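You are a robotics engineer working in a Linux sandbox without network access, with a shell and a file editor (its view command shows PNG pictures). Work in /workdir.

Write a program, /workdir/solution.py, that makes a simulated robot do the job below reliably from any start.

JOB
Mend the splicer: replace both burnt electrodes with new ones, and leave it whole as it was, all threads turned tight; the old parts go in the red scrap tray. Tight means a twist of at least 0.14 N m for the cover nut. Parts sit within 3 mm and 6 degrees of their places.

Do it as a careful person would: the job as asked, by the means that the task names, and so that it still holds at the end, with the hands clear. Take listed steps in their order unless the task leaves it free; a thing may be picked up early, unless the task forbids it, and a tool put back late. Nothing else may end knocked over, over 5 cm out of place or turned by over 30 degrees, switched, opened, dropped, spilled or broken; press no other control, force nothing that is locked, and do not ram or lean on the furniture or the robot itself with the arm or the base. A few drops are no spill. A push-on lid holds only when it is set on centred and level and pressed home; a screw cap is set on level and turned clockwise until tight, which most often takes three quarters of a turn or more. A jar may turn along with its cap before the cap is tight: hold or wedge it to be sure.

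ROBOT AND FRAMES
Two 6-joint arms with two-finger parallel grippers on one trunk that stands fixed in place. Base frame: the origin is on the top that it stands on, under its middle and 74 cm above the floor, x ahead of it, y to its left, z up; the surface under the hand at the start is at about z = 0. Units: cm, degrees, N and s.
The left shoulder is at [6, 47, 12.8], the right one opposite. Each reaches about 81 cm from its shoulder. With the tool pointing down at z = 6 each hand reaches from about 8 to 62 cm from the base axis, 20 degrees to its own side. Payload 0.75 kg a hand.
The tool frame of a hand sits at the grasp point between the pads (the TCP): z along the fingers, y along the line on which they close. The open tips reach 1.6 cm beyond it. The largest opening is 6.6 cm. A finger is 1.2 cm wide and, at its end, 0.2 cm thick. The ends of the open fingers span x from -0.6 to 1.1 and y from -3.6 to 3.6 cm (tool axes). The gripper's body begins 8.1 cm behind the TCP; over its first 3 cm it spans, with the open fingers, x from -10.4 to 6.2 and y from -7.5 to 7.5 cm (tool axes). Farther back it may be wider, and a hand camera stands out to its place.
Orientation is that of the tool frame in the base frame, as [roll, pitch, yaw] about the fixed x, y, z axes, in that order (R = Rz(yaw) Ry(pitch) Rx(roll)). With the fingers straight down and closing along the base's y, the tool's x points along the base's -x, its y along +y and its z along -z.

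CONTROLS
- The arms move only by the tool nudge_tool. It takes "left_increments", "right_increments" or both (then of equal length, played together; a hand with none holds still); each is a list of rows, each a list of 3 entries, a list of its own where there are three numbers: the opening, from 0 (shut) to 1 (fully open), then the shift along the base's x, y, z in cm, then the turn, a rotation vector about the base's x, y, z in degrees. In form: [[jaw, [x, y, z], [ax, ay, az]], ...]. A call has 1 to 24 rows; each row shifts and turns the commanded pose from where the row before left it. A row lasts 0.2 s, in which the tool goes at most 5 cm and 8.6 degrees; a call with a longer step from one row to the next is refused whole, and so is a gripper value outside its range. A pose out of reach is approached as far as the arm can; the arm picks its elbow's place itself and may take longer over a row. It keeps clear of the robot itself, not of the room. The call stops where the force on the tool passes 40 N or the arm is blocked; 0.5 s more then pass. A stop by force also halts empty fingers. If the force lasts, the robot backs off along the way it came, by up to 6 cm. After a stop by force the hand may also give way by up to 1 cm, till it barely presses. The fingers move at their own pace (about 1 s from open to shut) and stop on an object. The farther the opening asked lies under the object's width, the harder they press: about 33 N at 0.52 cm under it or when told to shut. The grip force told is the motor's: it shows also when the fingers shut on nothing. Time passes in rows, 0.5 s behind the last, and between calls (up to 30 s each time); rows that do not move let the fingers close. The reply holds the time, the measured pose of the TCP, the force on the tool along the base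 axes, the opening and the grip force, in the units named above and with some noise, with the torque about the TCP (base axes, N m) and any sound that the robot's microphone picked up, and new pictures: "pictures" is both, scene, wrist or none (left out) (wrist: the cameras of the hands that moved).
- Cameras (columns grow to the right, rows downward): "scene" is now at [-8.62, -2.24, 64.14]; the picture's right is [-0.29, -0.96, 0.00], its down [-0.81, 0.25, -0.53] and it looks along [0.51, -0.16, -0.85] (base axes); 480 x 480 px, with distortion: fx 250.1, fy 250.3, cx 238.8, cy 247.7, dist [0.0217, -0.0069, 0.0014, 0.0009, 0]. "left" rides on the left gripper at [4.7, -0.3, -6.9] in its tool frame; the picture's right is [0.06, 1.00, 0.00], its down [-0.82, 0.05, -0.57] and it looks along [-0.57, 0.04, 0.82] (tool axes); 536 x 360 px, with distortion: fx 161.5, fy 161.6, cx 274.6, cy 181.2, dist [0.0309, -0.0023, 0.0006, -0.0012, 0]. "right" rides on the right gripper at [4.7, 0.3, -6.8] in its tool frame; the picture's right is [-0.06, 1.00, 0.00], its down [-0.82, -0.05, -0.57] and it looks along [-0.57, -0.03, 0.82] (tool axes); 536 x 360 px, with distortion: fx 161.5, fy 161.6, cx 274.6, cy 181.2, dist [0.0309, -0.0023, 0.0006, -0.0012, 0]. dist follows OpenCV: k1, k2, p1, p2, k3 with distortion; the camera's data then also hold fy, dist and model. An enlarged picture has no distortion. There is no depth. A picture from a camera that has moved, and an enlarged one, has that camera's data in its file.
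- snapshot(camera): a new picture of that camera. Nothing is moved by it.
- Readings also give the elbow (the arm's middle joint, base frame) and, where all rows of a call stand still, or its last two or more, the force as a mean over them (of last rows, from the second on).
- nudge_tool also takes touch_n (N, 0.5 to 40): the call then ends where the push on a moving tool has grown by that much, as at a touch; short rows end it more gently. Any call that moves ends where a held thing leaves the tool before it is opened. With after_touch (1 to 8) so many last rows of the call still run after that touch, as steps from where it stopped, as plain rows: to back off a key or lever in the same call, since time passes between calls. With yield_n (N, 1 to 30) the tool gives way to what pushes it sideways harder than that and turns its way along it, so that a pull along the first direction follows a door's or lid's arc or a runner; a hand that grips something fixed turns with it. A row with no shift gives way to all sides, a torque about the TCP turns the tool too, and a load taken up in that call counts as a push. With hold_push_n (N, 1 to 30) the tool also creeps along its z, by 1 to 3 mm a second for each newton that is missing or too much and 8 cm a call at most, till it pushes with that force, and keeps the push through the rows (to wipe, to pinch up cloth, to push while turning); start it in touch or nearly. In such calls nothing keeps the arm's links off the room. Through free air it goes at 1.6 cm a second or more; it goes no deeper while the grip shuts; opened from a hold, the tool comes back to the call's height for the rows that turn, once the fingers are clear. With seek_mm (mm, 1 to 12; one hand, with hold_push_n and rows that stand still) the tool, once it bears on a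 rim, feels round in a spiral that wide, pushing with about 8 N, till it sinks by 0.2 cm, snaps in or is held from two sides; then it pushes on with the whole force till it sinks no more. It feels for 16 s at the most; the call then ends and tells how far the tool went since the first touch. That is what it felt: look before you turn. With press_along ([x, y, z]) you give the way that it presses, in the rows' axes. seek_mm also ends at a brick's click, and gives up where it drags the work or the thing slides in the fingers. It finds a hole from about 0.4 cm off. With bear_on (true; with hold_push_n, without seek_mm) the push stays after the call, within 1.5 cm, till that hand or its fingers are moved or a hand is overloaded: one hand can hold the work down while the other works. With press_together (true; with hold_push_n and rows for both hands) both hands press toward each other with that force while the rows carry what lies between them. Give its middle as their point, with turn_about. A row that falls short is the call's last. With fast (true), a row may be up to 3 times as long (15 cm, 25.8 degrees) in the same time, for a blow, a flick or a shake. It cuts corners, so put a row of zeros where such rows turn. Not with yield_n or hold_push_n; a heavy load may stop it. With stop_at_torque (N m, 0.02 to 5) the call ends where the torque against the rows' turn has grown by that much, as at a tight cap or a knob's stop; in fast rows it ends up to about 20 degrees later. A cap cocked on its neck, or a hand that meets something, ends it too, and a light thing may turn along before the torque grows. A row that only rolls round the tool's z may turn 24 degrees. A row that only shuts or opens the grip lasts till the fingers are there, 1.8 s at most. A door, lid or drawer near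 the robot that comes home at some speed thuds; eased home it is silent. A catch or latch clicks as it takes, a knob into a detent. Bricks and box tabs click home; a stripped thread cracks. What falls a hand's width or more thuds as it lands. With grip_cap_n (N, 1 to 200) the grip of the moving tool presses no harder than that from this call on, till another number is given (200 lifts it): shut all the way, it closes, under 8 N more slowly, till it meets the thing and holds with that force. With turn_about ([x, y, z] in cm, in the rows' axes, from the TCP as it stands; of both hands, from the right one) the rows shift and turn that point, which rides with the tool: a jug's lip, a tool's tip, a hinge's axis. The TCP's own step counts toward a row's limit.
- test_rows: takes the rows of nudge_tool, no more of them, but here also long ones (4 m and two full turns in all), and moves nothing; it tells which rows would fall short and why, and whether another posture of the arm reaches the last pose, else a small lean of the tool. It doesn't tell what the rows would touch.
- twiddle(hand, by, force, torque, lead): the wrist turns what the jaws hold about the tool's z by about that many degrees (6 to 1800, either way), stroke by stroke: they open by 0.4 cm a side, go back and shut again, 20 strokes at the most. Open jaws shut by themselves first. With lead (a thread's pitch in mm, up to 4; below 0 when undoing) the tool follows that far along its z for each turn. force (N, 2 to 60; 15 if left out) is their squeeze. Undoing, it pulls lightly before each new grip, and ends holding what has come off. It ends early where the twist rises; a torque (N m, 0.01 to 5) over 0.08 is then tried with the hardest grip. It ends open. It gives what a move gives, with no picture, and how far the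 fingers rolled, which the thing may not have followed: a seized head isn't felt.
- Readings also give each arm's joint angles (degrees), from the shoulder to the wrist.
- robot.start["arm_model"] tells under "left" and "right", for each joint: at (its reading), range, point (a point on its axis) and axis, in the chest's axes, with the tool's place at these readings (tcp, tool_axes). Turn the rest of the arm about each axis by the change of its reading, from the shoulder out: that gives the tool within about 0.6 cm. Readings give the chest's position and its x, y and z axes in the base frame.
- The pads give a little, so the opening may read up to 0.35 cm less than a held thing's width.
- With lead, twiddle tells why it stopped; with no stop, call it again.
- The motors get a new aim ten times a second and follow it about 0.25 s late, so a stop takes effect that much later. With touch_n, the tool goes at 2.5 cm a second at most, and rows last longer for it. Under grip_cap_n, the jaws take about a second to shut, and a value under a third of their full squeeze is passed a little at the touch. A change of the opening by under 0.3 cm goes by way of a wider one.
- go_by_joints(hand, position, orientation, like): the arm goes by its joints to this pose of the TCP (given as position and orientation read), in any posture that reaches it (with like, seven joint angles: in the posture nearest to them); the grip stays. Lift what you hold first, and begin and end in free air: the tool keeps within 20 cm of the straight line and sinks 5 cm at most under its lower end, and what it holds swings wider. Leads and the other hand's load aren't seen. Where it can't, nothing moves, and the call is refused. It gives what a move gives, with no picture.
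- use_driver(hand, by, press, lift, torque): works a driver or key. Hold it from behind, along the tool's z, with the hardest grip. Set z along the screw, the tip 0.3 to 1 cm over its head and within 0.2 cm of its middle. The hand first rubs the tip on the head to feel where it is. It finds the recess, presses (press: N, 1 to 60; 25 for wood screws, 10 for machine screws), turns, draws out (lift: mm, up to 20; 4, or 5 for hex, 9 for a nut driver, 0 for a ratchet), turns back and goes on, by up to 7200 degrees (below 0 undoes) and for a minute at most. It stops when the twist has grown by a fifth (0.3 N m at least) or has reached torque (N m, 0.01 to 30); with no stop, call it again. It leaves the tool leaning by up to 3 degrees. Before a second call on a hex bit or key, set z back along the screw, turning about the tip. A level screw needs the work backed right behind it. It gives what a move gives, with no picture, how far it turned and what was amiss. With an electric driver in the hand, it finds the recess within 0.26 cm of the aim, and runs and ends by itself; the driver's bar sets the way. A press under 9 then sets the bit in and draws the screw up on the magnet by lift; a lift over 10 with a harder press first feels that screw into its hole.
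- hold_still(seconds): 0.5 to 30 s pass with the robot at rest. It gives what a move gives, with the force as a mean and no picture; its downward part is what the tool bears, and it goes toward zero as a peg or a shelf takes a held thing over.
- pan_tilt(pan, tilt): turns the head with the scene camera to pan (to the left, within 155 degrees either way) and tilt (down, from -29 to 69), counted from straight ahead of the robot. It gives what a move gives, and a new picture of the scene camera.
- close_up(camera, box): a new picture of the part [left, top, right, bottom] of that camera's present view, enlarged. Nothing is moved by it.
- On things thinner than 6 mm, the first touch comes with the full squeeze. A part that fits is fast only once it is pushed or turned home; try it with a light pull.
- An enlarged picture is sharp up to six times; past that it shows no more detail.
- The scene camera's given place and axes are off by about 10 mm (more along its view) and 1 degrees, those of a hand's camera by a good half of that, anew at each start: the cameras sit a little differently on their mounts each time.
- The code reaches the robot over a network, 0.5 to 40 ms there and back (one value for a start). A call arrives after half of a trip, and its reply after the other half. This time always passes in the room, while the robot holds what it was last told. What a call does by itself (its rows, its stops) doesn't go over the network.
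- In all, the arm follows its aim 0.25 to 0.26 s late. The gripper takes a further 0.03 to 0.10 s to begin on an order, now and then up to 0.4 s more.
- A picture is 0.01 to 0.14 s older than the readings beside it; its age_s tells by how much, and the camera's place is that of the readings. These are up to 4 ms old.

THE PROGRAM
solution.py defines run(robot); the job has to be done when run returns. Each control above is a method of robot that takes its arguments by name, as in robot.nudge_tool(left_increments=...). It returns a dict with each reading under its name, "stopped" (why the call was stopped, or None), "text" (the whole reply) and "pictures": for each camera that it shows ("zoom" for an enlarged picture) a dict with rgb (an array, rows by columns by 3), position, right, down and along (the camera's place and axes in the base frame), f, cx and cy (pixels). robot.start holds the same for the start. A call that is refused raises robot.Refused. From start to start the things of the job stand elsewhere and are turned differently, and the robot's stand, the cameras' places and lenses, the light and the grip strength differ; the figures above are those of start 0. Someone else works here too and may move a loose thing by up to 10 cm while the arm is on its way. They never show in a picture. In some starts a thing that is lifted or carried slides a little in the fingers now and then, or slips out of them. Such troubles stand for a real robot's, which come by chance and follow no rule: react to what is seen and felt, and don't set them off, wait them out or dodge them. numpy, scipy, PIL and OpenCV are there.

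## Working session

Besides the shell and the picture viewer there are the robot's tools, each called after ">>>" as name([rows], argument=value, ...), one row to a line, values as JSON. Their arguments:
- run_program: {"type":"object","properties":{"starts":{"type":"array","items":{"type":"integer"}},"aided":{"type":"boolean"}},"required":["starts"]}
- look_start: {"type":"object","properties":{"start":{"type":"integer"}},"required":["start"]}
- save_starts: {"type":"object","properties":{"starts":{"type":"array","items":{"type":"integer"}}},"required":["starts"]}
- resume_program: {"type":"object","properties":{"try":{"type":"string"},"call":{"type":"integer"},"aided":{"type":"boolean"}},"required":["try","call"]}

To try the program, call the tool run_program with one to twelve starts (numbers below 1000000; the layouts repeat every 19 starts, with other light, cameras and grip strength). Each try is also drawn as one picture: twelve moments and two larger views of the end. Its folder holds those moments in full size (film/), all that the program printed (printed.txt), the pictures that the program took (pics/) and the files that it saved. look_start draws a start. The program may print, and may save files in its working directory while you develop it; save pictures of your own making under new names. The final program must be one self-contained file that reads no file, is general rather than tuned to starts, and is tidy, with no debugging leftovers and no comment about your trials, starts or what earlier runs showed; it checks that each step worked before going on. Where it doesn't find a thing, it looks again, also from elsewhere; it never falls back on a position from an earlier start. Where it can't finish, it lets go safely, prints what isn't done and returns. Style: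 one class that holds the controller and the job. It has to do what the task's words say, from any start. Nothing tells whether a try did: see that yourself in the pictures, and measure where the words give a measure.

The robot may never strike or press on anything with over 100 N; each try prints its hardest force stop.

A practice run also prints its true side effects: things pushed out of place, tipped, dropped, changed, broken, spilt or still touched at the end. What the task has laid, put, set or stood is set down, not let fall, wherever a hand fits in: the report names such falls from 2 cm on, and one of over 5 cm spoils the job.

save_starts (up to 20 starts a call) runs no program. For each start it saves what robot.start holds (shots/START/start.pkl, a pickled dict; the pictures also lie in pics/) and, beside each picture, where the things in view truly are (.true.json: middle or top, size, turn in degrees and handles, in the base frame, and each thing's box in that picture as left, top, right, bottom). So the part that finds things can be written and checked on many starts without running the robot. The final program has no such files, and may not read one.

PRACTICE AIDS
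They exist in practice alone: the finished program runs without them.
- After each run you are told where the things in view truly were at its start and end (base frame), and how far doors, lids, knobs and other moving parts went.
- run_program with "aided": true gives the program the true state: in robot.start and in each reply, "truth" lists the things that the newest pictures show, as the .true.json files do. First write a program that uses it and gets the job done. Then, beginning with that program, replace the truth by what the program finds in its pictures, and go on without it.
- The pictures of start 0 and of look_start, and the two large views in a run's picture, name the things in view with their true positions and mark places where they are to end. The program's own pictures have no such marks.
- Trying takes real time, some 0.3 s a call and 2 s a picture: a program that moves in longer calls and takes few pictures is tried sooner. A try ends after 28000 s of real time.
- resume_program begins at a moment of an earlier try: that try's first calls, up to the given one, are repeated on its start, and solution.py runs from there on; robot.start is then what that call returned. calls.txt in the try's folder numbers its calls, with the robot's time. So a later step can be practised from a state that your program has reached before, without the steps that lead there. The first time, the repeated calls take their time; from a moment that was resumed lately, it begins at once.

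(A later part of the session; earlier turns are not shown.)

```bash
cd /workdir && cat src/a_vision.py
```

```text
"""Mends a fusion splicer: takes it apart, swaps its two electrodes and puts it together again.

Every thing is a set of convex solids whose edges are fitted to the pictures. The head camera finds the things,
the hand cameras guide each grip and each fit. Lengths are in cm; poses are 4 x 4 matrices.
"""
from contextlib import suppress
from functools import partial
from itertools import permutations, product
from types import SimpleNamespace as NS

import cv2
import numpy as np
from scipy.spatial import ConvexHull
from scipy.spatial.transform import Rotation as Rot


# ---------------------------------------------------------------- poses and solids

def pose(p=(0, 0, 0), R=np.eye(3)):
    p, R = np.asarray(p, float), np.asarray(R, float)
    T = np.zeros(np.broadcast_shapes(p.shape[:-1], R.shape[:-2]) + (4, 4))
    T[..., :3, :3], T[..., :3, 3], T[..., 3, 3] = R, p, 1
    return T


def turn(vector):
    vector = np.asarray(vector, float)
    return Rot.from_rotvec(vector.reshape(-1, 3)).as_matrix().reshape(vector.shape + (3,))


def about(axis, radians):
    return turn(np.multiply.outer(radians, np.eye(3)[axis]))


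def at(x=0.0, y=0.0, z=0.0, yaw=0.0):
    """A level pose; the yaw is in degrees."""
    return pose(np.stack(np.broadcast_arrays(x, y, z), -1), about(2, np.radians(yaw)))


def heading(T):
    return np.degrees(np.arctan2(T[..., 1, 0], T[..., 0, 0]))


def levelled(T, z=None):
    return at(T[0, 3], T[1, 3], T[2, 3] if z is None else z, heading(T))


def angle(A, B):
    """The angle in degrees between two directions."""
    return float(np.degrees(np.arccos(np.clip(np.dot(A, B), -1, 1))))


def inv(T):
    return np.linalg.inv(T)


def apply(T, P):
    return np.asarray(P, float) @ T[:3, :3].T + T[:3, 3]


def gap(A, B):
    """The shift and the turn that lead from pose A to pose B, along the base axes."""
    return np.r_[B[:3, 3] - A[:3, 3], Rot.from_matrix(B[:3, :3] @ A[:3, :3].T).as_rotvec()]


def apart(A, B):
    return float(np.hypot(*(A[:2, 3] - B[:2, 3])))


def blend(A, B, part):
    d = np.multiply.outer(part, gap(A, B))
    return pose(A[:3, 3] + d[..., :3], turn(d[..., 3:]) @ A[:3, :3])


def moved(T, pivot, delta):
    """T shifted by delta[:3] and turned by delta[3:] about the pivot, all in its own axes."""
    R = turn(delta[3:])
    return T @ pose(delta[:3] + pivot - R @ pivot, R)


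def solid(points, colour=(0, 0, 0), weight=1.0, shade=0.55):
    """A convex body: its corners, its face planes, its edges, how much these count in a fit, and the share of its
    colour that upright faces show."""
    points = np.array(points, float)
    hull = ConvexHull(points)
    planes, face = [], []
    for equation in hull.equations:
        same = [k for k, plane in enumerate(planes) if np.abs(plane - equation).max() < 1e-4]
        face.append(same[0] if same else len(planes))
        if not same:
            planes.append(equation)
    edges = {tuple(sorted(np.delete(corners, k))) + tuple(sorted((face[t], face[n])))
             for t, corners in enumerate(hull.simplices) for k, n in enumerate(hull.neighbors[t])
             if face[t] != face[n]}
    return NS(points=points, planes=np.array(planes), edges=np.array(sorted(edges)),
              colour=np.array(colour, float), weight=weight, shade=shade)


def box(x, y, z, colour=(0, 0, 0), weight=1.0):
    """A box between two bounds along each axis; a single number stands for both its signs."""
    x, y, z = ((-bounds, bounds) if np.isscalar(bounds) else bounds for bounds in (x, y, z))
    return solid([(a, b, c) for a in x for b in y for c in z], colour, weight)


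def lathe(x, y, rings, colour=(0, 0, 0), weight=1.0, sides=8, shade=0.55):
    angles = np.arange(sides) * 2 * np.pi / sides
    return solid([(x + r * np.cos(a), y + r * np.sin(a), z) for r, z in rings for a in angles], colour, weight, shade)


def placed(model, T):
    return [NS(**{**vars(s), 'points': apply(T, s.points), 'planes': s.planes @ inv(T)}) for s in model]


def wireframe(model, spacing):
    """Points along all edges of a model."""
    ends = np.vstack([s.points[s.edges[:, :2]] for s in model])
    points = np.vstack([np.linspace(a, b, int(np.linalg.norm(b - a) / spacing) + 2) for a, b in ends])
    return np.unique(points.round(2), axis=0)


def distance(points, solids):
    """For each point a lower bound of its distance from the solids; below zero inside one."""
    nearest = np.full(points.shape[:-1], 99.0, np.float32)
    flat = points.reshape(-1, 3).T.astype(np.float32)
    for s in solids:
        planes = s.planes.astype(np.float32)
        nearest = np.minimum(nearest, (planes[:, :3] @ flat + planes[:, 3:]).max(0).reshape(nearest.shape))
    return nearest


# ---------------------------------------------------------------- fitting a model to a picture

def features(rgb):
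    """Log brightness and two hues that do not depend on the brightness."""
    r, g, b = np.moveaxis(np.asarray(rgb, np.float32), -1, 0)
    total = r + g + b + 45
    return np.stack([np.log(total), 3 * (r - g) / total, 3 * ((r + g) / 2 - b) / total], -1)


def make_view(picture):
    rgb = np.ascontiguousarray(picture['rgb']).astype(np.float32)
    axes = Rot.from_matrix(np.c_[picture['right'], picture['down'], picture['along']]).as_matrix()
    return NS(rgb=rgb, f=float(picture['f']), c=np.array([picture['cx'], picture['cy']], float),
              size=np.array(rgb.shape[1::-1]), T=pose(picture['position'], axes), fingers=[])


def project(view, P):
    """Pixels of points in the camera's frame."""
    return view.c + view.f * P[..., :2] / np.maximum(P[..., 2:], 0.1)


def pixels(view, P):
    """Pixels of points in the base frame."""
    return project(view, apply(inv(view.T), P))


def rays(view, uv):
    uv = np.asarray(uv, float)
    return np.concatenate([(uv - view.c) / view.f, np.ones(uv.shape[:-1] + (1,))], -1)


def sample(image, uv, border=cv2.BORDER_REPLICATE):
    uv = np.ascontiguousarray(uv, np.float32)
    return cv2.remap(image, uv[..., 0], uv[..., 1], cv2.INTER_LINEAR, borderMode=border)


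def cast(scene, directions, backdrop=(0, 0, 0)):
    """Where rays from the camera meet (model, pose) pairs: the depth, the body, its colour, and how it looks there.
    The z axis of each model points up."""
    bodies = [(s, T) for model, T in scene for s in model]
    depth = np.full(len(directions), np.inf)
    index = np.full(len(directions), -1)
    light = np.ones(len(directions))
    for k, (s, T) in enumerate(bodies):
        normals = s.planes[:, :3] @ T[:3, :3].T
        rate = normals @ directions.T
        t = (normals @ T[:3, 3] - s.planes[:, 3])[:, None] / np.where(np.abs(rate) < 1e-9, 1e-9, rate)
        entering = np.where(rate < 0, t, -np.inf)
        near, far = entering.max(0), np.where(rate >= 0, t, np.inf).min(0)
        hit = (near < far) & (near > 0) & (near < depth)
        depth[hit], index[hit] = near[hit], k
        light[hit] = s.shade + (1 - s.shade) * s.planes[entering[:, hit].argmax(0), 2].clip(0)
    colours = np.array([s.colour for s, _ in bodies] + [backdrop], float)[index]
    return depth, index, colours, features(colours * light[:, None])


def outline(view, model, T, others, backdrop, spacing=5.0):
    """Points on the model's visible edges, with the change of colour expected across each; None if too few."""
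    eye = inv(T)[:3, 3]
    ends, owner = [], []
    for k, s in enumerate(model):
        front = s.planes[:, :3] @ eye + s.planes[:, 3] > 0
        a, b = s.edges[:, 2], s.edges[:, 3]
        sharp = (s.planes[a, :3] * s.planes[b, :3]).sum(1) < 0.6
        shown = s.edges[((front[a] != front[b]) | (front[a] & sharp)) & (s.weight > 0), :2]
        ends.append(s.points[shown])
        owner += [k] * len(shown)
    ends = np.vstack(ends)
    seen = apply(T, ends)
    tangent = np.diff(project(view, seen), axis=1)[:, 0]
    length = np.linalg.norm(tangent, axis=1)
    count = np.where(seen[..., 2].min(1) > 0.5, np.clip(np.round(length / spacing), length > 2, 120), 0).astype(int)
    edge = np.repeat(np.arange(len(ends)), count)
    along = (np.arange(len(edge)) - (np.cumsum(count) - count)[edge] + 0.5) / count[edge]
    P = ends[edge, 0] + along[:, None] * (ends[edge, 1] - ends[edge, 0])
    uv = project(view, apply(T, P))
    inside = ((uv > 4) & (uv < view.size - 5)).all(1)
    P, uv, edge = P[inside], uv[inside], edge[inside]
    normal, owner = tangent[edge, ::-1] * [1, -1] / length[edge, None], np.array(owner, int)[edge]
    probes = uv + np.array([-2.2, -0.6, 0.6, 2.2])[:, None, None] * normal
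    depth, index, colours, shaded = (x.reshape(4, len(P), *x.shape[1:]) for x in cast(
        [(model, T)] + others, rays(view, probes).reshape(-1, 3), backdrop))
    change = shaded[2] - shaded[1]
    trust = np.where(np.linalg.norm(change[:, 1:], axis=1) > 0.4, 0.3, 1.0)
    change[:, 0] *= trust
    strength = np.linalg.norm(change, axis=1)
    plain = np.maximum(np.abs(shaded[0] - shaded[1]).max(1), np.abs(shaded[3] - shaded[2]).max(1)) < 0.25
    keep = (depth[1:3] > apply(T, P)[:, 2] - 0.25).all(0) & (index[1:3] == owner).any(0) & plain & (strength > 0.2)
    if keep.sum() < 12:
        return None
    weight = np.array([s.weight for s in model])[owner] * np.where((colours[1] == colours[2]).all(1), 0.35, 1.0)
    direction = change / np.maximum(strength, 1e-6)[:, None]
    direction[:, 0] *= trust
    return NS(P=P[keep], normal=normal[keep], direction=direction[keep], strength=strength[keep], weight=weight[keep])


def agreement(edges, change):
    """How well measured changes of colour (one row for each edge point) match the expected ones."""
    got = (change * edges.direction[:, None]).sum(-1) / np.minimum(edges.strength, 1.0)[:, None]
    return np.clip(2.2 * got, -0.3, 1.0)


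def find_steps(view, edges, uv, reach):
    """Along each edge normal: the places of colour steps and how well each matches."""
    offsets = np.arange(-reach - 3, reach + 3.01, 0.5)
    line = uv[:, None] + offsets[None, :, None] * edges.normal[:, None]
    side = edges.normal[:, None, ::-1] * [1, -1]
    profile = sum(sample(view.rgb, line + k * side) for k in (-1.5, -0.5, 0.5, 1.5)) / 4
    slope = np.linalg.norm(profile[:, 4:] + profile[:, 3:-1] - profile[:, 1:-3] - profile[:, :-4], axis=2)
    left, mid, right = slope[:, 3:-5], slope[:, 4:-4], slope[:, 5:-3]
    feat = features(profile)
    match = agreement(edges, feat[:, 11:-1] - feat[:, 1:-11])
    match = np.where((mid >= left) & (mid > right) & (match > 0.2), match, 0)
    shift = 0.25 * (left - right) / np.minimum(left - 2 * mid + right, -1e-6)
    return offsets[6:-6] + np.clip(shift, -0.25, 0.25), match


def refine(view, edges, T, prior, pivot, sigma, reach):
    """Robust least squares of the edge points onto the colour steps, under a prior on the pose."""
    uv = project(view, apply(T, edges.P))
    places, match = find_steps(view, edges, uv, reach)
    rows = np.arange(len(uv))
    for width in np.geomspace(max(reach / 2, 1.0), 0.8, 6):
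        Q = apply(T, edges.P)
        now = ((project(view, Q) - uv) * edges.normal).sum(1)
        best = (match / (1 + ((places - now[:, None]) / width) ** 2)).argmax(1)
        error = places[rows, best] - now
        w = edges.weight * match[rows, best] / (1 + (error / width) ** 2) ** 2 / (2 * width ** 2)
        pull = np.c_[edges.normal, -(edges.normal * Q[:, :2]).sum(1) / Q[:, 2]] * (view.f / Q[:, 2:]) @ T[:3, :3]
        J = np.c_[pull, np.cross(edges.P - pivot, pull)]
        D = inv(prior) @ T
        off = np.r_[apply(D, pivot) - pivot, Rot.from_matrix(D[:3, :3]).as_rotvec()]
        step = np.linalg.solve((J.T * w) @ J + np.diag(sigma ** -2), (J.T * w) @ error - off / sigma ** 2)
        T = moved(T, pivot, step)
    good = (match[rows, best] > 0) & (np.abs(error) < 1.3)
    return NS(T=T, edges=edges, good=good, support=edges.weight @ good,
              quality=edges.weight @ good / edges.weight.sum(), doubt=((off / sigma) ** 2).sum())


def search(view, edges, T, pivot, sigma):
    """A few poses around T at which the edge points meet the expected colours best."""
    rng = np.random.default_rng(0)
    pick = rng.permutation(len(edges.P))[:220]
    few = NS(**{key: value[pick] for key, value in vars(edges).items()})
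    per_cm = view.f / apply(T, few.P)[:, 2].mean()
    centres, scale = np.zeros((1, 6)), 1.0
    for _ in range(3):
        blur = float(np.clip(0.25 * scale * per_cm * sigma[:3].max(), 1.2, 5.0))
        feat = features(cv2.GaussianBlur(view.rgb, (0, 0), 0.6 * blur))
        deltas = centres[rng.integers(len(centres), size=1200)] + 1.3 * scale * sigma * rng.normal(size=(1200, 6))
        deltas[:len(centres)] = centres
        P = ((few.P - pivot) @ turn(deltas[:, 3:]).swapaxes(1, 2)).swapaxes(0, 1) + pivot + deltas[:, :3]
        uv = project(view, apply(T, P))
        step = (1 + blur) * few.normal[:, None]
        score = few.weight @ agreement(few, sample(feat, uv + step) - sample(feat, uv - step)) / few.weight.sum()
        score -= 0.004 * ((deltas / sigma) ** 2).sum(1)
        centres, scale = deltas[np.argsort(-score)[:12]], 0.4 * scale
    return [moved(T, pivot, delta) for delta in centres[[0, 4, 9]]]


def fit(view, model, prior, spread, pivot, others, backdrop):
    """The model's pose near the prior, how many of its edge points the picture confirms, and what share of them.

    The others are solids in the base frame. The spread is that of the prior: across and up (cm), tilt and yaw
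    (degrees).
    """
    across, up, tilt, yaw = spread
    sigma = np.r_[across, across, up, np.radians([tilt, tilt, yaw])]
    turned, into_camera = pose(R=prior[:3, :3]), inv(view.T)
    model, pivot = placed(model, turned), apply(turned, pivot)
    start, others = into_camera @ pose(prior[:3, 3]), [(others, into_camera)]
    unseen = NS(T=prior, support=0.0, quality=0.0, doubt=0.0)
    edges = outline(view, model, start, others, backdrop)
    if edges is None:
        return unseen
    starts = [start] + search(view, edges, start, pivot, sigma)
    result = max((refine(view, edges, T, start, pivot, sigma, 6) for T in starts), key=merit)
    for reach in (5, 3):
        edges = outline(view, model, result.T, others, backdrop, 4.0)
        if edges is None:
            return unseen
        result = refine(view, edges, result.T, start, pivot, sigma, reach)
    result.T = view.T @ result.T @ turned
    result.turned = turned
    return result


def novelty(view, model, T, others, backdrop):
    """How much more of a model's silhouette than of its surroundings is unlike what the picture would show without
    the model; from -1 to 1."""
    into_camera, uv = inv(view.T), pixels(view, apply(T, np.vstack([s.points for s in model])))
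    ticks = np.linspace(-0.4, 1.4, 40)
    grid = (uv.min(0) + np.ptp(uv, axis=0) * np.stack(np.meshgrid(ticks, ticks), -1)).clip(0, view.size - 1)
    directions = rays(view, grid).reshape(-1, 3)
    depth, _, _, expected = cast([(others, into_camera)], directions, backdrop)
    covered = cast([(model, into_camera @ T)], directions)[0] < depth
    change = features(sample(view.rgb, grid)).reshape(-1, 3) - expected
    change[:, 0] -= np.median(change[~covered, 0])
    unlike = np.linalg.norm(change, axis=1) > 0.45
    return unlike[covered].sum() / max(covered.sum(), 120) - unlike[~covered].mean()


def merit(result):
    return result.quality - 0.004 * result.doubt


def evidence(result):
    """The merit of a fit among others that show more or less of a thing."""
    return merit(result) + 0.25 * np.log(1 + result.support)


# ---------------------------------------------------------------- finding things by their colour

def chart(view, image, centre, half, step):
    """A one-channel image of the view, redrawn on a level square round the centre; and its cells' places."""
    ticks = np.arange(-half, half + step / 2, step)
    places = np.stack(np.broadcast_arrays(ticks[:, None], ticks, 0.0), -1) + centre
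    return sample(image.astype(np.float32), pixels(view, places), cv2.BORDER_CONSTANT), places


def mat_mask(view):
    _, red, yellow = np.moveaxis(features(cv2.GaussianBlur(view.rgb, (0, 0), 0.7)), -1, 0)
    return (red < -0.3) & (red > -1.15) & (np.abs(yellow) < 0.45)


def likeness(view, colour):
    """For each pixel how like the colour it is: by hue, and for a grey or white also by brightness."""
    feat, wanted = features(view.rgb), features(colour)
    like = np.exp(-((feat[..., 1:] - wanted[1:]) ** 2).sum(-1) / 0.18)
    return like if np.abs(wanted[1:]).max() > 0.2 else like * view.rgb.min(-1) / 255


def peaks(score, size, least):
    """The indices of the cells that pass the least score and top all others within the size; the highest first."""
    rows, columns = np.nonzero((score == cv2.dilate(score, np.ones((int(size) | 1,) * 2))) & (score > least))
    order = np.argsort(-score[rows, columns])
    return rows[order], columns[order]


def blobs(view, cue, centre, half):
    """The places round the centre that stand out as patches of the cue's colour and size, the clearest first."""
    step = min(cue.size / 6, 0.5)
    like, places = chart(view, likeness(view, cue.colour), centre, half + cue.size, step)
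    size = cue.size / step
    score = cv2.GaussianBlur(like, (0, 0), size / 3) - cv2.GaussianBlur(like, (0, 0), size / 1.2)
    places = places[peaks(score, size, 0.01)]
    return places[np.linalg.norm(places - centre, axis=-1) < half]


def differences(before, after):
    """For each cell of two charts of features how far they differ, beyond what a slight shift would explain."""
    after = after - np.median(after - before, axis=(0, 1)).astype(np.float32)
    near = np.ones((3, 3))
    beyond = [np.maximum(A - cv2.dilate(B, near), cv2.erode(B, near) - A) for A, B in permutations((before, after))]
    return np.linalg.norm(np.max(beyond, axis=0).clip(0), axis=-1)


def hull_of(mask):
    corners = cv2.convexHull(cv2.findNonZero(cv2.erode(np.uint8(mask), np.ones((3, 3)))))
    return cv2.fillConvexPoly(np.zeros(mask.shape, np.uint8), corners, 1) > 0


def paper_mask(view, table):
    """For each pixel 1 on white paper and -1 on the mat; a grey counts for paper only within the table's outline."""
    mat = mat_mask(view)
    light = view.rgb @ [1.6, 0.4, -1.0] / np.median(view.rgb[mat][:, 1])
    inside = cv2.fillConvexPoly(np.zeros(mat.shape, np.uint8), cv2.convexHull(np.int32(pixels(view, table))), 1)
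    grey = np.where(inside, 0.3, -0.4) * np.interp(light, [0.5, 0.7], [0, 1])
    return np.where(mat, -1, grey + (1 - grey) * np.interp(light, [1.0, 1.3], [0, 1]))


def silhouette_fit(view, model, weights, places):
    """The level pose near one of the places at which the model's silhouette covers most of the weights."""
    small = cv2.resize(weights.astype(np.float32), None, fx=0.5, fy=0.5, interpolation=cv2.INTER_AREA)

    def covered(x):
        mask = np.zeros(small.shape, np.uint8)
        for s in model:
            uv = pixels(view, apply(at(x[0], x[1], 0, x[2]), s.points)) / 2
            cv2.fillConvexPoly(mask, cv2.convexHull(np.int32(8 * np.clip(uv, -2000, 2000))), 1, shift=3)
        return float(small[mask > 0].sum())

    def climb(x):
        score = covered(x)
        for size in (4, 2, 1, 0.5):
            for step in np.tile(np.vstack([np.eye(3), -np.eye(3)]) * [size, size, 3 * size], (3, 1)):
                while (better := covered(x + step)) > score:
                    x, score = x + step, better
        return score, tuple(x)

    rough = sorted((np.r_[place[:2], yaw] for place in places for yaw in range(0, 360, 30)), key=covered)
    _, (x, y, yaw) = max(climb(x) for x in rough[-12:])
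    return at(x, y, 0, yaw)
```

```bash
cd /workdir && cat src/b_things.py
```

```text
# ---------------------------------------------------------------- the things

MAT, GREY, DARK, PLATE, BLACK = (65, 160, 115), (160, 163, 165), (62, 62, 64), (88, 88, 88), (30, 32, 30)
BLUE, BRASS, GREEN, ORANGE, RED = (55, 90, 210), (235, 190, 50), (20, 160, 50), (235, 140, 55), (200, 45, 45)
WHITE, CREAM, STEEL, BROWN, SOOT = (245, 245, 240), (190, 190, 180), (185, 185, 185), (170, 105, 70), (50, 35, 30)
DECK_HEIGHT = 10.0
THREAD_PITCH, THREAD_LENGTH = 0.1, 0.5
DOWN = np.diag([-1.0, 1.0, -1.0])
TIPS = np.array([0.3, 0.0, 1.6])
LEANS = (-42, 35)


def tips(x, y, z, yaw, lean=0.0):
    """The tool's pose with the middle between its finger tips at this place; it leans about its closing line."""
    return at(x, y, z, yaw) @ pose(R=about(1, np.radians(lean)) @ DOWN) @ pose(-TIPS)


def fingers(width):
    """Both fingers in the tool's frame, each as its end and its root."""
    end = np.array([(0.8, 0, 1.6), (0.8, 0.153, 1.6), (-0.2, 0, 1.6), (-0.2, 0.153, 1.6)])
    root = np.array([(1.75, 0.508, -3.4), (1.75, 2.43, -3.4), (-2.03, 0.508, -3.4), (-2.03, 2.43, -3.4)])
    cut = end + 0.4 * (root - end)
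    return [solid((corners + [0, width / 2, 0]) * [1, side, 1], BLACK, weight)
            for side in (-1, 1) for corners, weight in ((np.r_[end, cut], 1), (np.r_[cut, root], 0))]


def thing(name, model, colour, size, patch, turns, bulk=None, **more):
    """A thing whose pose T is given in the frame of what it is on (None for the table).

    It is found by a patch of this colour and size, and looks the same when turned by turns degrees. The hand keeps
    clear of its bulk. Its rests are the ways in which it can lie, the upright one first.
    """
    corners = np.vstack([s.points for s in model])
    bulk = bulk or [solid(corners)]
    return NS(name=name, model=model, bulk=bulk, corners=corners, turns=turns, T=None, on=None,
              radius=max(np.hypot(*s.points[:, :2].T).max() for s in bulk),
              cue=NS(colour=colour, size=size, patch=np.array(patch, float)),
              **{'rests': [np.eye(3)], 'seat': None, **more})


def where(item):
    """The pose of a thing or a hand in the base frame; the table's frame is the base frame."""
    return np.eye(4) if item is None else where(item.on) @ item.T


def make_splicer():
    """The body, with its origin in the middle of the deck, the guide pins at -x and the studs at +x."""
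    model = [box(7, 7, (-DECK_HEIGHT, 0), GREY, 0), box(4.9, 4.5, (0, 0.02), PLATE)]
    for s in (-1, 1):
        model += [box((s * 2.27, s * 4.6), 0.9, (0, 0.8), BLUE), box((s * 0.4, s * 1.7), 0.42, (0, 0.55), WHITE),
                  box((s * 5.25, s * 5.6), 5.2, (0, 0.47), DARK), box(5.6, (s * 4.85, s * 5.2), (0, 0.47), DARK),
                  lathe(1.8, s * 2.7, [(0.3, 0), (0.3, 2.0), (0.2, 2.22)], STEEL, 0),
                  lathe(-1.8, s * 2.7, [(0.25, 0), (0.25, 2.4), (0.15, 2.6)], STEEL, 0)]
        for a in (-1, 1):
            model += [box((a * 0.7, a * 0.9), (s * 1.6, s * 3.8), (0, 0.3), BRASS),
                      box(0.9, (s * 2.7 + a * 0.9, s * 2.7 + a * 1.1), (0, 0.3), BRASS),
                      lathe(s * 6.6, a * 6.6, [(0.85, -DECK_HEIGHT), (0.85, -0.6)], ORANGE, 0)]
    bulk = [box(7.5, 7.5, (-DECK_HEIGHT, 0.8)), box(2.1, 3, (0, 2.6))]
    return thing('splicer', model, BLUE, 11.0, (0, 0, 0.8), 180, bulk)


def make_tray():
    rim = [(a * x, b * y) for a in (-1, 1) for b in (-1, 1) for x, y in ((6, 3.6), (5.74, 4.24), (5.1, 4.5))]
    model = [solid([(x, y, z) for x, y in rim for z in (0, 2.2)], RED)]
    return thing('scrap tray', model, RED, 10.0, (0, 0, 1.5), 180, [box(6, 4.5, (0, 2.6))], floor=0.4)


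def make_holder():
    return thing('electrode holder', [box(4, 3.6, (0, 0.6), CREAM)], WHITE, 7.5, (0, 0, 0.6), 180, floor=0.6)


def make_leaflet():
    """A leaning board on two props and a foot."""
    board = [(x, y + thick, z) for x in (-21, 21) for y, z in ((-9.65, 0), (3.6, 26.5)) for thick in (0, 0.3)]
    props = [(x, y, z) for x in (-12.7, 12.7) for y, z in ((-9.3, 0), (9.0, 0), (2.5, 23.0))]
    model = [solid(board, WHITE), solid(props, WHITE), box(21, 9.65, (0, 0.3), WHITE)]
    return thing('leaflet', model, WHITE, 30.0, (0, 0, 13), 360, model)


def make_mast():
    """The mast of the robot's head, with its foot plate."""
    foot = lathe(0, 0, [(3.6, 0), (3.6, 0.01)]).points
    return [solid(np.vstack([foot, foot + [-24, 0, 55]])), lathe(0, 0, [(5.8, 0), (5.8, 2.5)])]


def grasp(T, width, opening, held=None, cost=0.0, slack=0.2):
    """The tool's pose in a part's frame: T as the fingers come with this opening, and held once they have shut on
    this width, give or take the slack. The surest grasps cost nothing."""
    return NS(T=T, held=T if held is None else held, width=width, opening=opening, cost=cost, slack=slack)


def part(name, model, colour, size, patch, turns, seat, entry, grasps, holds, tipped, squeeze=200, bulk=None):
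    """A part of the splicer. Its seat is given in the splicer's frame; it meets its guides when it is entry above
    that. Holds are the places where the fingers can take it however it lies, each as a point, the axis along which
    they close and the width. Tipped lists the axes and angles by which it may have fallen over."""
    return thing(name, model, colour, size, patch, turns, bulk, seat=seat, entry=entry, grasps=grasps, holds=holds,
                 rests=[np.eye(3)] + [about(axis, np.radians(by)) for axis, by in tipped], squeeze=squeeze)


def make_hood():
    model = [box(5.2, 4.8, (0, 4.5), (85, 85, 85), 0.5), box(2.52, 0.7, (4.5, 5.75), ORANGE)]
    return part('wind hood', model, ORANGE, 2.6, (0, 0, 5.75), 180, at(), 0.6,
                [grasp(tips(0, 0, 4.68, yaw), 1.4, 3.4) for yaw in (0, 180)], [((0, 0, 5.0), 1, 1.4)], [], bulk=model)


def make_bridge():
    model = [box((-2.5, -1.1), 3.6, (0, 0.95), GREEN), box((-1.1, 0.58), 0.7, (0.2, 0.95), GREEN)]
    return part('mirror bridge', model, GREEN, 3.0, (-1.4, 0, 0.95), 360, at(z=1.7), 0.9,
                [grasp(tips(-0.96, 0, 0.18, yaw), 3.08, 4.2) for yaw in (90, -90)],
                [((-0.96, 0, 0.45), 0, 3.08), ((-0.3, 0, 0.55), 1, 1.4), ((-1.1, 0, 0.47), 2, 0.95)],
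                [(1, 180), (1, -90)])


def make_nut(name, side):
    """A knurled head on a neck. It mirrors the room, so that it is bright only where it faces up."""
    model = [lathe(0, 0, rings, (level,) * 3, weight, 16, 0.3) for rings, level, weight in (
        ([(1.07, 1.78), (1.07, 1.8)], 200, 1.0), ([(1.07, 0.8), (1.07, 1.78)], 199, 0.3),
        ([(0.75, 0), (0.75, 0.8)], 230, 0.3))]
    grasps = [grasp(at(yaw=yaw) @ tips(-TIPS[0], 0, 0.72, 0), 2.13, 3.3) for yaw in range(0, 360, 90)]
    return part(name, model, WHITE, 2.0, (0, 0, 1.8), 0, at(1.8, side * 2.7, 1.7), 0.55, grasps,
                [((0, 0, 1.2), 1, 2.13), ((0, 0, 0.9), 2, 1.8)], [(1, 180), (1, 90), (1, -67), (1, -90)],
                bulk=[lathe(0, 0, [(1.15, 0), (1.15, 1.8)])])


def make_cover(name, side):
    model = [box((s * 0.97, s * 2.68), 1.1, (0, 1.7), BRASS) for s in (-1, 1)] + [box(0.97, 1.1, (1.3, 1.7), BRASS)]
    holds = [((x, 0, 0.85), *across) for x in (-1.8, 1.8) for across in ((1, 2.2), (2, 1.7))]
    holds.append(((0, 0, 0.85), 0, 5.31))
    return part(name, model, BRASS, 3.2, (0, 0, 1.7), 180, at(0, side * 2.7, 0, 90 - 90 * side), 2.6,
                [grasp(tips(0, 0, 0.4, yaw), 5.31, 6.6) for yaw in (90, -90)], holds, [(0, 90), (0, 180), (0, -90)])


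def make_electrode(name, side, block, needle):
    """A block with a needle toward its -y. In the splicer the fingers can only take it lengthwise, above the needle."""
    point = [(r * np.cos(a), y, 0.62 + r * np.sin(a))
             for a in np.arange(6) * np.pi / 3 for r, y in ((0.09, -0.8), (0.09, -2.05), (0.04, -2.4))]
    model = [box(0.6, 0.8, (0, 1.2), block), solid(point, needle)]
    grasps = [grasp(tips(0, 0, 0.85, yaw, lean), 1.6, 2.3, cost=abs(lean) / 5)
              for yaw in (0, 180) for lean in (0, -25, 25)]
    return part(name, model, block, 1.5, (0, 0, 1.2), 360, at(0, side * 2.7, 0, 90 - 90 * side), 0.6, grasps,
                [((0, 0, 0.6), axis, width) for axis, width in enumerate((1.2, 1.6, 1.2))], [(0, -90)], 20, model)


def fits_in(item, held):
    """Whether a part that is held so can go into the splicer: that takes one of its usual grasps."""
    return any(angle(usual.T[:3, 2], held[:3, 2]) < 6 and (angle(usual.T[:3, 1], held[:3, 1]) < 8 or not item.turns)
               for usual in item.grasps)


def standing(item, R):
    """The pose in which a thing, turned by R, stands on the ground at the origin."""
    return pose((0, 0, -(item.corners @ R[2]).min()), R)


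def steadied(item, T):
    """A pose with its slight tilt taken out, if it is that near to one of the thing's rests."""
    up = min((rest[2] for rest in item.rests), key=lambda up: angle(up, T[2, :3]))
    if angle(up, T[2, :3]) > 5:
        return T
    return pose(T[:3, 3], turn(np.cross(T[:3, :3] @ up, [0, 0, 1])) @ T[:3, :3])


def upright(T):
    return angle(T[:3, 2], (0, 0, 1)) < 6


def stances(item, held):
    """The poses in which a hand that holds a part so can set it down, each with a cost that grows with how far from
    upright the part comes to rest, and with how far it must tip to get there. The last resort is just as it hangs."""
    yield 60, standing(item, DOWN @ held[:3, :3].T)
    for rest in item.rests:
        across, closing, along = (rest @ held[:3, :3])[2]
        lean = np.degrees(np.arctan2(across, -along))
        excess = lean - np.clip(lean, *LEANS)
        if abs(closing) < 0.4 and abs(excess) < 25:
            R = rest @ turn(-np.radians(excess) * held[:3, 1])
            yield angle(rest[2], (0, 0, 1)) / 4 + abs(excess) / 8, standing(item, R)


def makeshifts(item, around):
    """Grasps for a part that lies askew, or where the hand has no room for a usual one; they keep the fingers clear
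    of the part itself, of the solids around it and of the ground."""
    T, found = where(item), []
    own, ground = placed(item.model, T), apply(T, item.corners)[:, 2].min() if not around else 0.0
    points = wireframe(own + around, 0.3)
    points = points[np.linalg.norm(points - T[:3, 3], axis=1) < item.radius + 5]
    for middle, axis, width in item.holds:
        if abs(T[2, axis]) > 0.5:
            continue
        down = T[2, axis] * T[:3, axis] - [0, 0, 1]
        down /= np.linalg.norm(down)
        for askew, clear in product((0, -15, 15, -30, 30) if item.radius < 2.5 else (0,), (0.8, 1.5)):
            opening = min(width + clear + abs(askew) / 30, FULL_OPENING)
            jaws = fingers(opening) + fingers(width + 0.5)
            jaw_points = wireframe(jaws, 0.5)
            for closing, lean, depth in product((T[:3, axis], -T[:3, axis]), (LEANS[0], -24, -12, 0, 12, 24, LEANS[1]),
                                                (0.3, 0.0, -0.3)):
                R = np.c_[np.cross(closing, down), closing, down] @ about(1, np.radians(lean))
                held, come = (pose(apply(T, middle) + depth * down, turn(np.radians(by) * down) @ R) @ pose(-TIPS)
                              for by in (0, askew))
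                ends = apply(come, jaw_points)
                room = min(distance(apply(inv(come), points), jaws[:4] if askew else jaws).min(),
                           distance(np.vstack([ends, apply(come, HAND)]), around).min(), ends[:, 2].min() - ground)
                if room > 0.08:
                    cost = 1 + abs(askew) / 8 + abs(lean) / 12 + 3 * (0.3 - depth) + 15 * max(0.4 - room, 0)
                    found.append(grasp(inv(T) @ come, width, opening, inv(T) @ held, cost, 0.55))
    return found
```

```bash
cd /workdir && cat src/c_arm.py && cat src/z_dev.py
```

```text
# ---------------------------------------------------------------- the arms

JOINTS = [0, 1, 3, 4, 5, 6]
UPPER_ARM, BEND, FOREARM, WRIST = 30.596, np.radians(11.23), 30.0, 19.98
LIMITS = np.radians([(-170, -100, 25, -170, 10, -171), (170, 68, 175, 170, 123, 171)])
FULL_OPENING = 6.6
HAND = wireframe([box(3.5, 7.5, (-11.1, -8.1)), box((-10.4, -3.5), 2.3, (-13.5, -8.1)),
                  box((3.5, 6.4), 2.3, (-11, -6.3)), box(2.3, 5.5, (-8.1, -5.5))], 3.0)


def make_arm(name, side, start):
    """An arm. Its joint angles q are counted alike for both arms: waist, shoulder, elbow, forearm, pitch, roll."""
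    axes = np.transpose([(0.06 * side, 0.998, 0), (-0.817, 0.049 * side, -0.575), (-0.574, 0.035 * side, 0.818)])
    shoulder = np.add(start['arm_model'][name]['point'][1], start['chest position'])
    return NS(name=name, on=None, shoulder=shoulder, signs=np.array([-side, 1, 1, -side, 1, -side]),
              home=pose((shoulder[0] + 28, shoulder[1], 33), DOWN), lean=np.zeros(3), jaw=1.0,
              eye=pose((4.7, -0.3 * side, -6.8), Rot.from_matrix(axes).as_matrix()),
              lens=make_view(start['pictures'][name]))


def at_home(arm):
    return np.linalg.norm(arm.T[:3, 3] - arm.home[:3, 3]) < 2


def forward(arm, q):
    """The tool's pose as it is read, the elbow and the wrist."""
    waist, shoulder, elbow, twist, pitch, roll = np.moveaxis(q, -1, 0)
    first = arm.shoulder + UPPER_ARM * (about(2, waist) @ about(1, shoulder + BEND))[..., 2]
    forearm = about(2, waist) @ about(1, shoulder + elbow)
    second = first + FOREARM * forearm[..., 2]
    R = forearm @ about(2, twist) @ about(1, pitch) @ about(2, roll)
    return pose(second + WRIST * R[..., 2], R), first, second


def inverse(arm, T):
    """The joint angles at which the tool's pose is read as T; they break the limits where T is out of reach."""
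    x, y, z = np.moveaxis(T[..., :3, 3] - WRIST * T[..., :3, 2] - arm.shoulder, -1, 0)
    waist, out = np.arctan2(y, x), np.hypot(x, y)
    fold = np.arccos(np.clip((out ** 2 + z ** 2 - UPPER_ARM ** 2 - FOREARM ** 2) / (2 * UPPER_ARM * FOREARM), -1, 1))
    upper = np.arctan2(out, z) - np.arctan2(FOREARM * np.sin(fold), UPPER_ARM + FOREARM * np.cos(fold))
    M = (about(2, waist) @ about(1, upper + fold)).swapaxes(-1, -2) @ T[..., :3, :3]
    return np.stack([waist, upper - BEND, fold + BEND, np.arctan2(M[..., 1, 2], M[..., 0, 2]),
                     np.arccos(np.clip(M[..., 2, 2], -1, 1)), np.arctan2(M[..., 2, 1], -M[..., 2, 0])], -1)


def reachable(q):
    return ((q > LIMITS[0]) & (q < LIMITS[1])).all(-1)


def polar(arm, p):
    """How far from the shoulder's axis a point lies, and in which direction."""
    x, y, _ = np.moveaxis(p - arm.shoulder, -1, 0)
    return np.hypot(x, y), np.arctan2(y, x)


def leaned(arm, T, sign=1):
    """The tool's true pose from the one that is read (sign 1), or the other way (sign -1)."""
    _, bearing = polar(arm, T[..., :3, 3])
    return pose(T[..., :3, 3], turn(sign * about(2, bearing) @ arm.lean) @ T[..., :3, :3])


def solve(arm, T):
    return inverse(arm, leaned(arm, T, -1))


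def backed(T, height):
    """The tool's pose drawn back along its fingers."""
    return T @ pose((0, 0, -height))


def dead_band(arm, q):
    """The middle and half the width of the range in which each joint's aim may lie without moving the joint."""
    reach, _ = polar(arm, forward(arm, q)[0][:3, 3])
    return (np.radians([0, -0.021 * reach, -0.5, 0, 0, 0]),
            np.radians([0.12, 0.1 + 0.015 * reach, 0.47, 0.18, 0.3, 0.13]))


def joint_path(corners):
    """Joint angles in small steps along straight lines through the corners."""
    steps = np.radians([3, 3, 4, 6, 6, 7])
    return np.vstack([corners[0]] + [np.linspace(a, b, int(np.abs((b - a) / steps).max()) + 2)[1:]
                                     for a, b in zip(corners, corners[1:])])


def raised(arm, q, height, most):
    """Corners of a path from q up to the height, with the tool upright, and from there in to a reach of most."""
    p = forward(arm, q)[0][:3, 3]
    reach, bearing = polar(arm, p)
    reach = np.clip(reach, 21, [99, most])
    upright = at(arm.shoulder[0] + reach * np.cos(bearing), arm.shoulder[1] + reach * np.sin(bearing),
                 max(p[2], height), np.degrees(bearing - q[5])) @ pose(R=DOWN)
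    corners = solve(arm, upright)
    corners[:, 5] = q[5]
    return list(corners[reachable(corners)])


def strain(arm, T):
    """How awkward tool poses are: far out, close to the arm's own foot, or with the wrist wound up."""
    q = solve(arm, np.stack([T, backed(T, HOVER)]))
    reach, _ = polar(arm, T[..., :3, 3])
    body, _ = polar(arm, backed(T, 8.1)[..., :3, 3])
    cost = ((reach - 32).clip(0) / 13) ** 4 + ((20 - body).clip(0) / 2) ** 2 + (q[0, ..., 5] / np.radians(160)) ** 4
    return np.where(reachable(q).all(0) & (body > 15), cost, np.inf)


def clearance(arm, q, width, load, solids):
    """For each row of joint angles the room left between the solids and the arm with its load (points in the
    tool's frame); below zero where they come too close, or the hand to the table."""
    T, elbow, wrist = forward(arm, q)
    T = leaned(arm, T)
    ends = np.vstack([wireframe(fingers(width), 1.5), load])
    tool = np.vstack([ends, HAND]) @ T[:, :3, :3].swapaxes(1, 2) + T[:, None, :3, 3]
    links = np.concatenate([np.linspace(a, b, 8, axis=1) for a, b in (
        (np.broadcast_to(arm.shoulder, elbow.shape), elbow), (elbow, wrist), (wrist, backed(T, 13)[:, :3, 3]))], 1)
    margins = np.repeat([0.2, 0.6, 2.8], [len(ends), len(HAND), links.shape[1]])
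    room = (distance(np.concatenate([tool, links], 1), solids) - margins).min(1)
    return np.where(tool[:, len(ends):, 2].min(1) > 1.5, room, -9.0)


def as_rows(arm, aims, longest=(4.8, 8.4, 23.0)):
    """The rows of nudge_tool that lead from the arm's present aim through these; longest holds a row's most for
    a shift, a turn and a mere roll."""
    poses, rows = forward(arm, np.vstack([arm.aim, aims]))[0], []
    for A, B in zip(poses, poses[1:]):
        d = gap(A, B)
        shift, turned = np.linalg.norm(d[:3]), np.degrees(np.linalg.norm(d[3:]))
        rolling = shift < 1e-3 and np.linalg.norm(np.cross(d[3:], B[:3, 2])) < 1e-4
        n = int(max(shift / longest[0], turned / longest[2 if rolling else 1])) + 1
        rows += [[float(arm.jaw), (d[:3] / n).tolist(), np.degrees(d[3:] / n).tolist()]] * n
    return rows




# ================================================================ DEV ONLY
import pickle as _pk, time as _tm, traceback as _tb, os as _os
np.set_printoptions(precision=2, suppress=True, linewidth=220)
_LOG = None
_S = NS(calls=0, views=0, t=0.0, t0=_tm.time(), depth=0, job=None, truth=None, reply=None, truths=[], drop=False, dropped=None, rng=None, lost=[])
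def _six(T): return np.r_[T[:3, 3], Rot.from_matrix(T[:3, :3]).as_rotvec(degrees=True)]
def log(*a):
    global _LOG
    if _LOG is None: _LOG = open('log.txt', 'w')
    print('%4d %4.0f %4.0f %s' % (_S.calls, _S.t, _tm.time() - _S.t0, ' ' * _S.depth), *a, file=_LOG, flush=True)
class _Robot:
    def __init__(s, r): s.r = r; s.start = r.start; s.Refused = r.Refused
    def __getattr__(s, n):
        def call(**k):
            try: reply = getattr(s.r, n)(**k)
            except s.r.Refused as e: _S.calls += 1; log('REFUSED', n, e); raise
            _S.calls += 1; _S.t = reply.get('t', _S.t)
            if 'left_position' in reply: _S.reply = reply
            if reply.get('stopped'): log('STOP', reply['stopped'][:150])
            for key in reply:
                if 'heard' in key and reply[key]: log('SOUND', key, reply[key])
            if n == 'test_rows' and 'short' in reply['text']: log('test_rows', reply['text'][:150])
            if reply.get('truth'): _S.truth = reply['truth']; _S.truths.append(reply['truth'])
            return reply
        return call
def _short(x):
    if isinstance(x, NS):
        if hasattr(x, 'name'): return x.name
        if hasattr(x, 'grasp'): return 'way(%s cost %.1f grasp %s to %s %s)' % (x.arm.name, x.cost, _six(x.grasp.T @ pose(TIPS, DOWN)).round(1), _short(x.carrier), _six(x.place).round())
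        if hasattr(x, 'held'): return 'g%.1f' % x.width
        if hasattr(x, 'rgb'): return 'v%d' % getattr(x, 'n', -1)
        if hasattr(x, 'quality'): return 'q %.2f d %.1f %s' % (x.quality, x.doubt, _six(x.T))
    if isinstance(x, np.ndarray): return str(_six(x @ pose(TIPS, DOWN)) if x.shape == (4, 4) else x if x.size < 8 else x.shape)
    if isinstance(x, (float, np.floating)): return '%.2f' % x
    if isinstance(x, list): return '[%d]' % len(x) if not x or not isinstance(x[0], np.ndarray) else ' '.join(str(p.round(1)) for p in x)
    if callable(x): return ''
    return str(x)
def _wrap(name, enter):
    f = getattr(SplicerRepair, name)
    def g(self, *a, **k):
        text = name + ' ' + ' '.join(_short(x) for x in a); c = _S.calls
        if enter: log('>', text); _S.depth += 1
        try: r = f(self, *a, **k)
        except Setback as e:
            _S.setbacks = getattr(_S, 'setbacks', 0) + (not getattr(e, 'told', 0))
            if _S.setbacks > MAXSET: log('SETBACK in', text, ':', e); raise SystemError('too many setbacks')
            if not getattr(e, 'told', 0): log('SETBACK in', text, ':', e); DROP or print('SB', _S.calls, str(e)[:70]); e.told = 1
            raise
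        finally: _S.depth -= enter
        extra = ''
        if name in ('track', 'find') and a[1].T is not None: extra = 'on %s %s' % (_short(a[1].on), _six(a[1].T))
        if name in ('settle', 'lower'): extra = 'calls %d err %s' % (_S.calls - c, apply(a[1], TIPS) - apply(a[0].T, TIPS))
        if name in ('shut', 'roll'): extra = 'w %.2f tw %.2f q5 %.1f lag %.2f z %.2f' % (a[0].width, a[0].twist, np.degrees(a[0].q[5]), np.degrees(a[0].aim - a[0].q)[5], a[0].T[2, 3])
        if name in ('level', 'calibrate_lean'): extra = 'lean %s' % np.degrees(a[0].lean)
        if name == 'check_hold': extra = 'held %s' % _six(inv(a[2].T) @ pose(TIPS, DOWN))
        if name == 'calibrate_eye': extra = str(a[0].eye[:3, 3])
        if name == 'follow':
            if len(a[1]) == 1 and a[0].jaw == 0 and VERBOSE: log('   follow1 z %.2f' % a[0].T[2, 3])
            return r
        if not enter or r is not None or extra: log('<' if enter else '-', name if enter else text, '=', _short(r), extra)
        return r
    setattr(SplicerRepair, name, g)
VERBOSE = False; MAXSET = 7; DROP = 0.4
for _n in 'leads move pick put seat slide_in screw_on press_home set_down find search survey recover unscrew tighten calibrate_lean orient sight_deck'.split(): _wrap(_n, 1)
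for _n in 'plan travel settle lower shut check_hold comes_off roll track level calibrate_eye follow'.split(): _wrap(_n, 0)
_send = SplicerRepair.send
def _send2(self, arm, aims, **k):
    before = arm.aim.copy(), arm.q.copy()
    try: return _send(self, arm, aims, **k)
    finally:
        with open('sends.pkl', 'ab') as f: _pk.dump((_S.calls, arm.name, before[0], before[1], np.array(aims), arm.q.copy(), arm.jaw, arm.width, _S.reply[arm.name + '_ft_force'], _S.reply[arm.name + '_torque'], _S.reply[arm.name + '_joint angles']), f)
SplicerRepair.send = _send2
_look, _match = SplicerRepair.look, SplicerRepair.match
def _look2(self, arm, *a, **k):
    _S.truth = None; v = _look(self, arm, *a, **k); _S.views += 1; v.n = _S.views
    d = dict(vars(v)); d['jpg'] = cv2.imencode('.jpg', d.pop('rgb').astype(np.uint8)[..., ::-1], [1, 95])[1]
    d['truth'] = _S.truth; d['state'] = {t.name: (t.on and t.on.name, t.T, where(t)) for t in self.known()}
    d['arm'] = arm and (arm.name, arm.T, arm.width)
    _os.makedirs('v', exist_ok=True); _pk.dump(NS(**d), open('v/%03d.pkl' % v.n, 'wb')); return v
def _match2(self, view, item, prior, spread, loose=None):
    r = _match(self, view, item, prior, spread, loose)
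    if spread[3] not in (12, 6): log('  match', _short(view), item.name, spread, _short(r), 'shift', gap(prior, r.T)[:3])
    if r.quality > .45 or spread[3] not in (12, 6):
      with open('v/fits.pkl', 'ab') as f: _pk.dump((view.n, item.name, prior, spread, loose and loose.name, r.T, r.quality), f)
    return r
SplicerRepair.look, SplicerRepair.match = _look2, _match2
_KIND = {'nut': 'cover nut', 'cover': 'electrode cover', 'burnt electrode': 'burnt electrode', 'new electrode': 'new electrode', 'bridge': 'mirror bridge', 'hood': 'wind hood'}
def _centre(item): return apply(where(item), (item.corners.min(0) + item.corners.max(0)) / 2)
def _true(job, item):
    kind = [v for k, v in _KIND.items() if item.name.endswith(k)][0]
    twins = [_centre(o) for o in job.known() if o is not item and o.name.endswith(kind.split()[-1]) and o.cue.colour == item.cue.colour]
    for truth in _S.truths[::-1]:
        mine = [t for t in truth if t['name'] == kind and 'centre' in t]
        far = lambda t: min([np.linalg.norm(t['centre'] - c) for c in twins] + [99])
        if len(mine) > len(twins) or mine and max(map(far, mine)) > 2: return max(mine, key=far)
_go, _search, _chart = SplicerRepair.go, SplicerRepair.search, SplicerRepair.chart_deck
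def _chart2(self, item):
    d = _chart(self, item); log('chart v%d' % _S.views); _pk.dump(d, open('v/chart%03d.pk' % _S.views, 'wb')); return d
def _go2(self, arm, goal):
    item = self.load_of(arm)
    if not (item and _S.drop): return _go(self, arm, goal)
    _S.drop = False; path = self.route(arm, goal)
    if path is None: raise Setback('no way')
    if _S.rng.random() > .15: self.follow(arm, path[1:_S.rng.integers(1, len(path)) + 1])
    log('DROP', item.name, 'from', _centre(item))
    self.open(arm, min(arm.width + 1.5, 6.6)); self.line(arm, backed(arm.T, 1.0)); self.open(arm, 0.0); self.robot.hold_still(seconds=2)
    _S.dropped = item; _S.truths = []
    raise Setback('dev drop')
def _search2(self, item):
    if item.seat is None or not _S.dropped: return _search(self, item)
    try: _search(self, item); fail = None
    except Setback as e: fail = e
    t = _true(self, item); err = np.linalg.norm(_centre(item) - t['centre']) if t else -1
    log('VERDICT', item.name, 'NONE' if fail else 'WRONG' if err > 1.8 else 'ok', 'err %.1f' % err, _centre(item), 'tilt %.0f' % angle(where(item)[:3, 2], (0, 0, 1)), 'true', t and (t['centre'], t['tilt'], t['yaw']))
    if t and t['centre'][2] > -1 and (fail or err > 1.8):
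        c = np.array(t['centre']); arm = self.peer(c + [0, 0, 1]); view = self.look(arm, c, 2.0 if arm else 6.0)
        place = np.r_[c[:2], max(c[2] - item.cue.patch[2] / 2, 10) if c[2] > 9 else 0]
        best = max((self.match(view, item, p, (0.8, 0.6, 14.0, 12.0) if c[2] > 9 else (1.0, .3, .8, 12.0)) for p in self.guesses(item, item.cue, place)), key=evidence)
        item.on = self.carrier_at(item, best.T[:3, 3]); item.T = inv(where(item.on)) @ best.T
        log('GUIDED v%d' % view.n, _short(best), _centre(item), 'tilt %.0f' % angle(where(item)[:3, 2], (0, 0, 1)))
    elif fail: raise SystemError('lost')
SplicerRepair.go, SplicerRepair.search, SplicerRepair.chart_deck = _go2, _search2, _chart2
def run(robot):
    _S.rng = np.random.default_rng(int(abs(robot.start['pictures']['scene']['rgb'].sum())) if 'scene' in robot.start.get('pictures', {}) else 1)
    r = _Robot(robot)
    if RESUME:
        job = SplicerRepair.__new__(SplicerRepair); state, first = _pk.load(open(RESUME, 'rb'))
        _S.reply = state['reply']; _S.calls = int(RESUME[:-4].split('_')[-1])
        fresh = SplicerRepair.__new__(SplicerRepair); fresh.synchronise = lambda arm: None
        fresh.__init__(NS(start=_pk.load(open('/workdir/shots/0/start.pkl', 'rb'))))
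        for old, new in zip(state['things'], fresh.things): vars(old).update({k: v for k, v in vars(new).items() if k not in ('T', 'on', 'seat')})
        vars(job).update({k: v for k, v in vars(fresh).items() if k != 'synchronise'})
        vars(job).update(state); job.robot = r; job.absorb(robot.start if 'left_position' in robot.start else state['reply'])
    else: job = SplicerRepair(r); first = 0
    steps = job.steps()[:LAST]
    def step(k, name, f):
        def g():
            log('=====', k, name)
            if k: _pk.dump(({**{a: b for a, b in vars(job).items() if a not in ('robot', 'steps')}, 'reply': {a: b for a, b in _S.reply.items() if a != 'pictures'}}, k), open('state%02d_%d.pkl' % (k, _S.calls), 'wb'))
            _S.setbacks = 0; _S.dropped = None; _S.drop = k not in (0, 2) and _S.rng.random() < DROP and _tm.time() - _S.t0 < 4500
            if not DROP: return f()
            if any(name.endswith(x) or x.endswith('cover') and k > 13 and k < 17 for x in _S.lost): return log('SKIPPED')
            try: f(); _S.dropped and (log('RECOVERED', name), print('recovered', k))
            except (Setback, SystemError) as e:
                log('GIVEUP', name, e); print('GIVEUP', k, e); _S.lost.append(name.split(' the ')[-1]); _S.setbacks = 0
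                item = [t for t in job.things if name.endswith(t.name)]
                if not item or job.seated(item[0]) and k < 10: raise SystemError('cannot go on')
                for arm in job.arms:
                    if job.load_of(arm): job.load_of(arm).T = None; job.load_of(arm).on = None
                    job.open(arm, 4.0 if arm.width < 3.5 else 6.6)
                    if not at_home(arm) and reachable(solve(arm, backed(arm.T, HOVER))): job.line(arm, backed(arm.T, HOVER))
        return name, g
    job.steps = lambda: [step(k, *s) for k, s in enumerate(steps)][first:]
    try: job.run()
    except Exception: log(_tb.format_exc()); print(_tb.format_exc()[-600:])
    log('END', {t.name: (t.on and t.on.name, _six(where(t)).round(1).tolist()) for t in job.known()})
```

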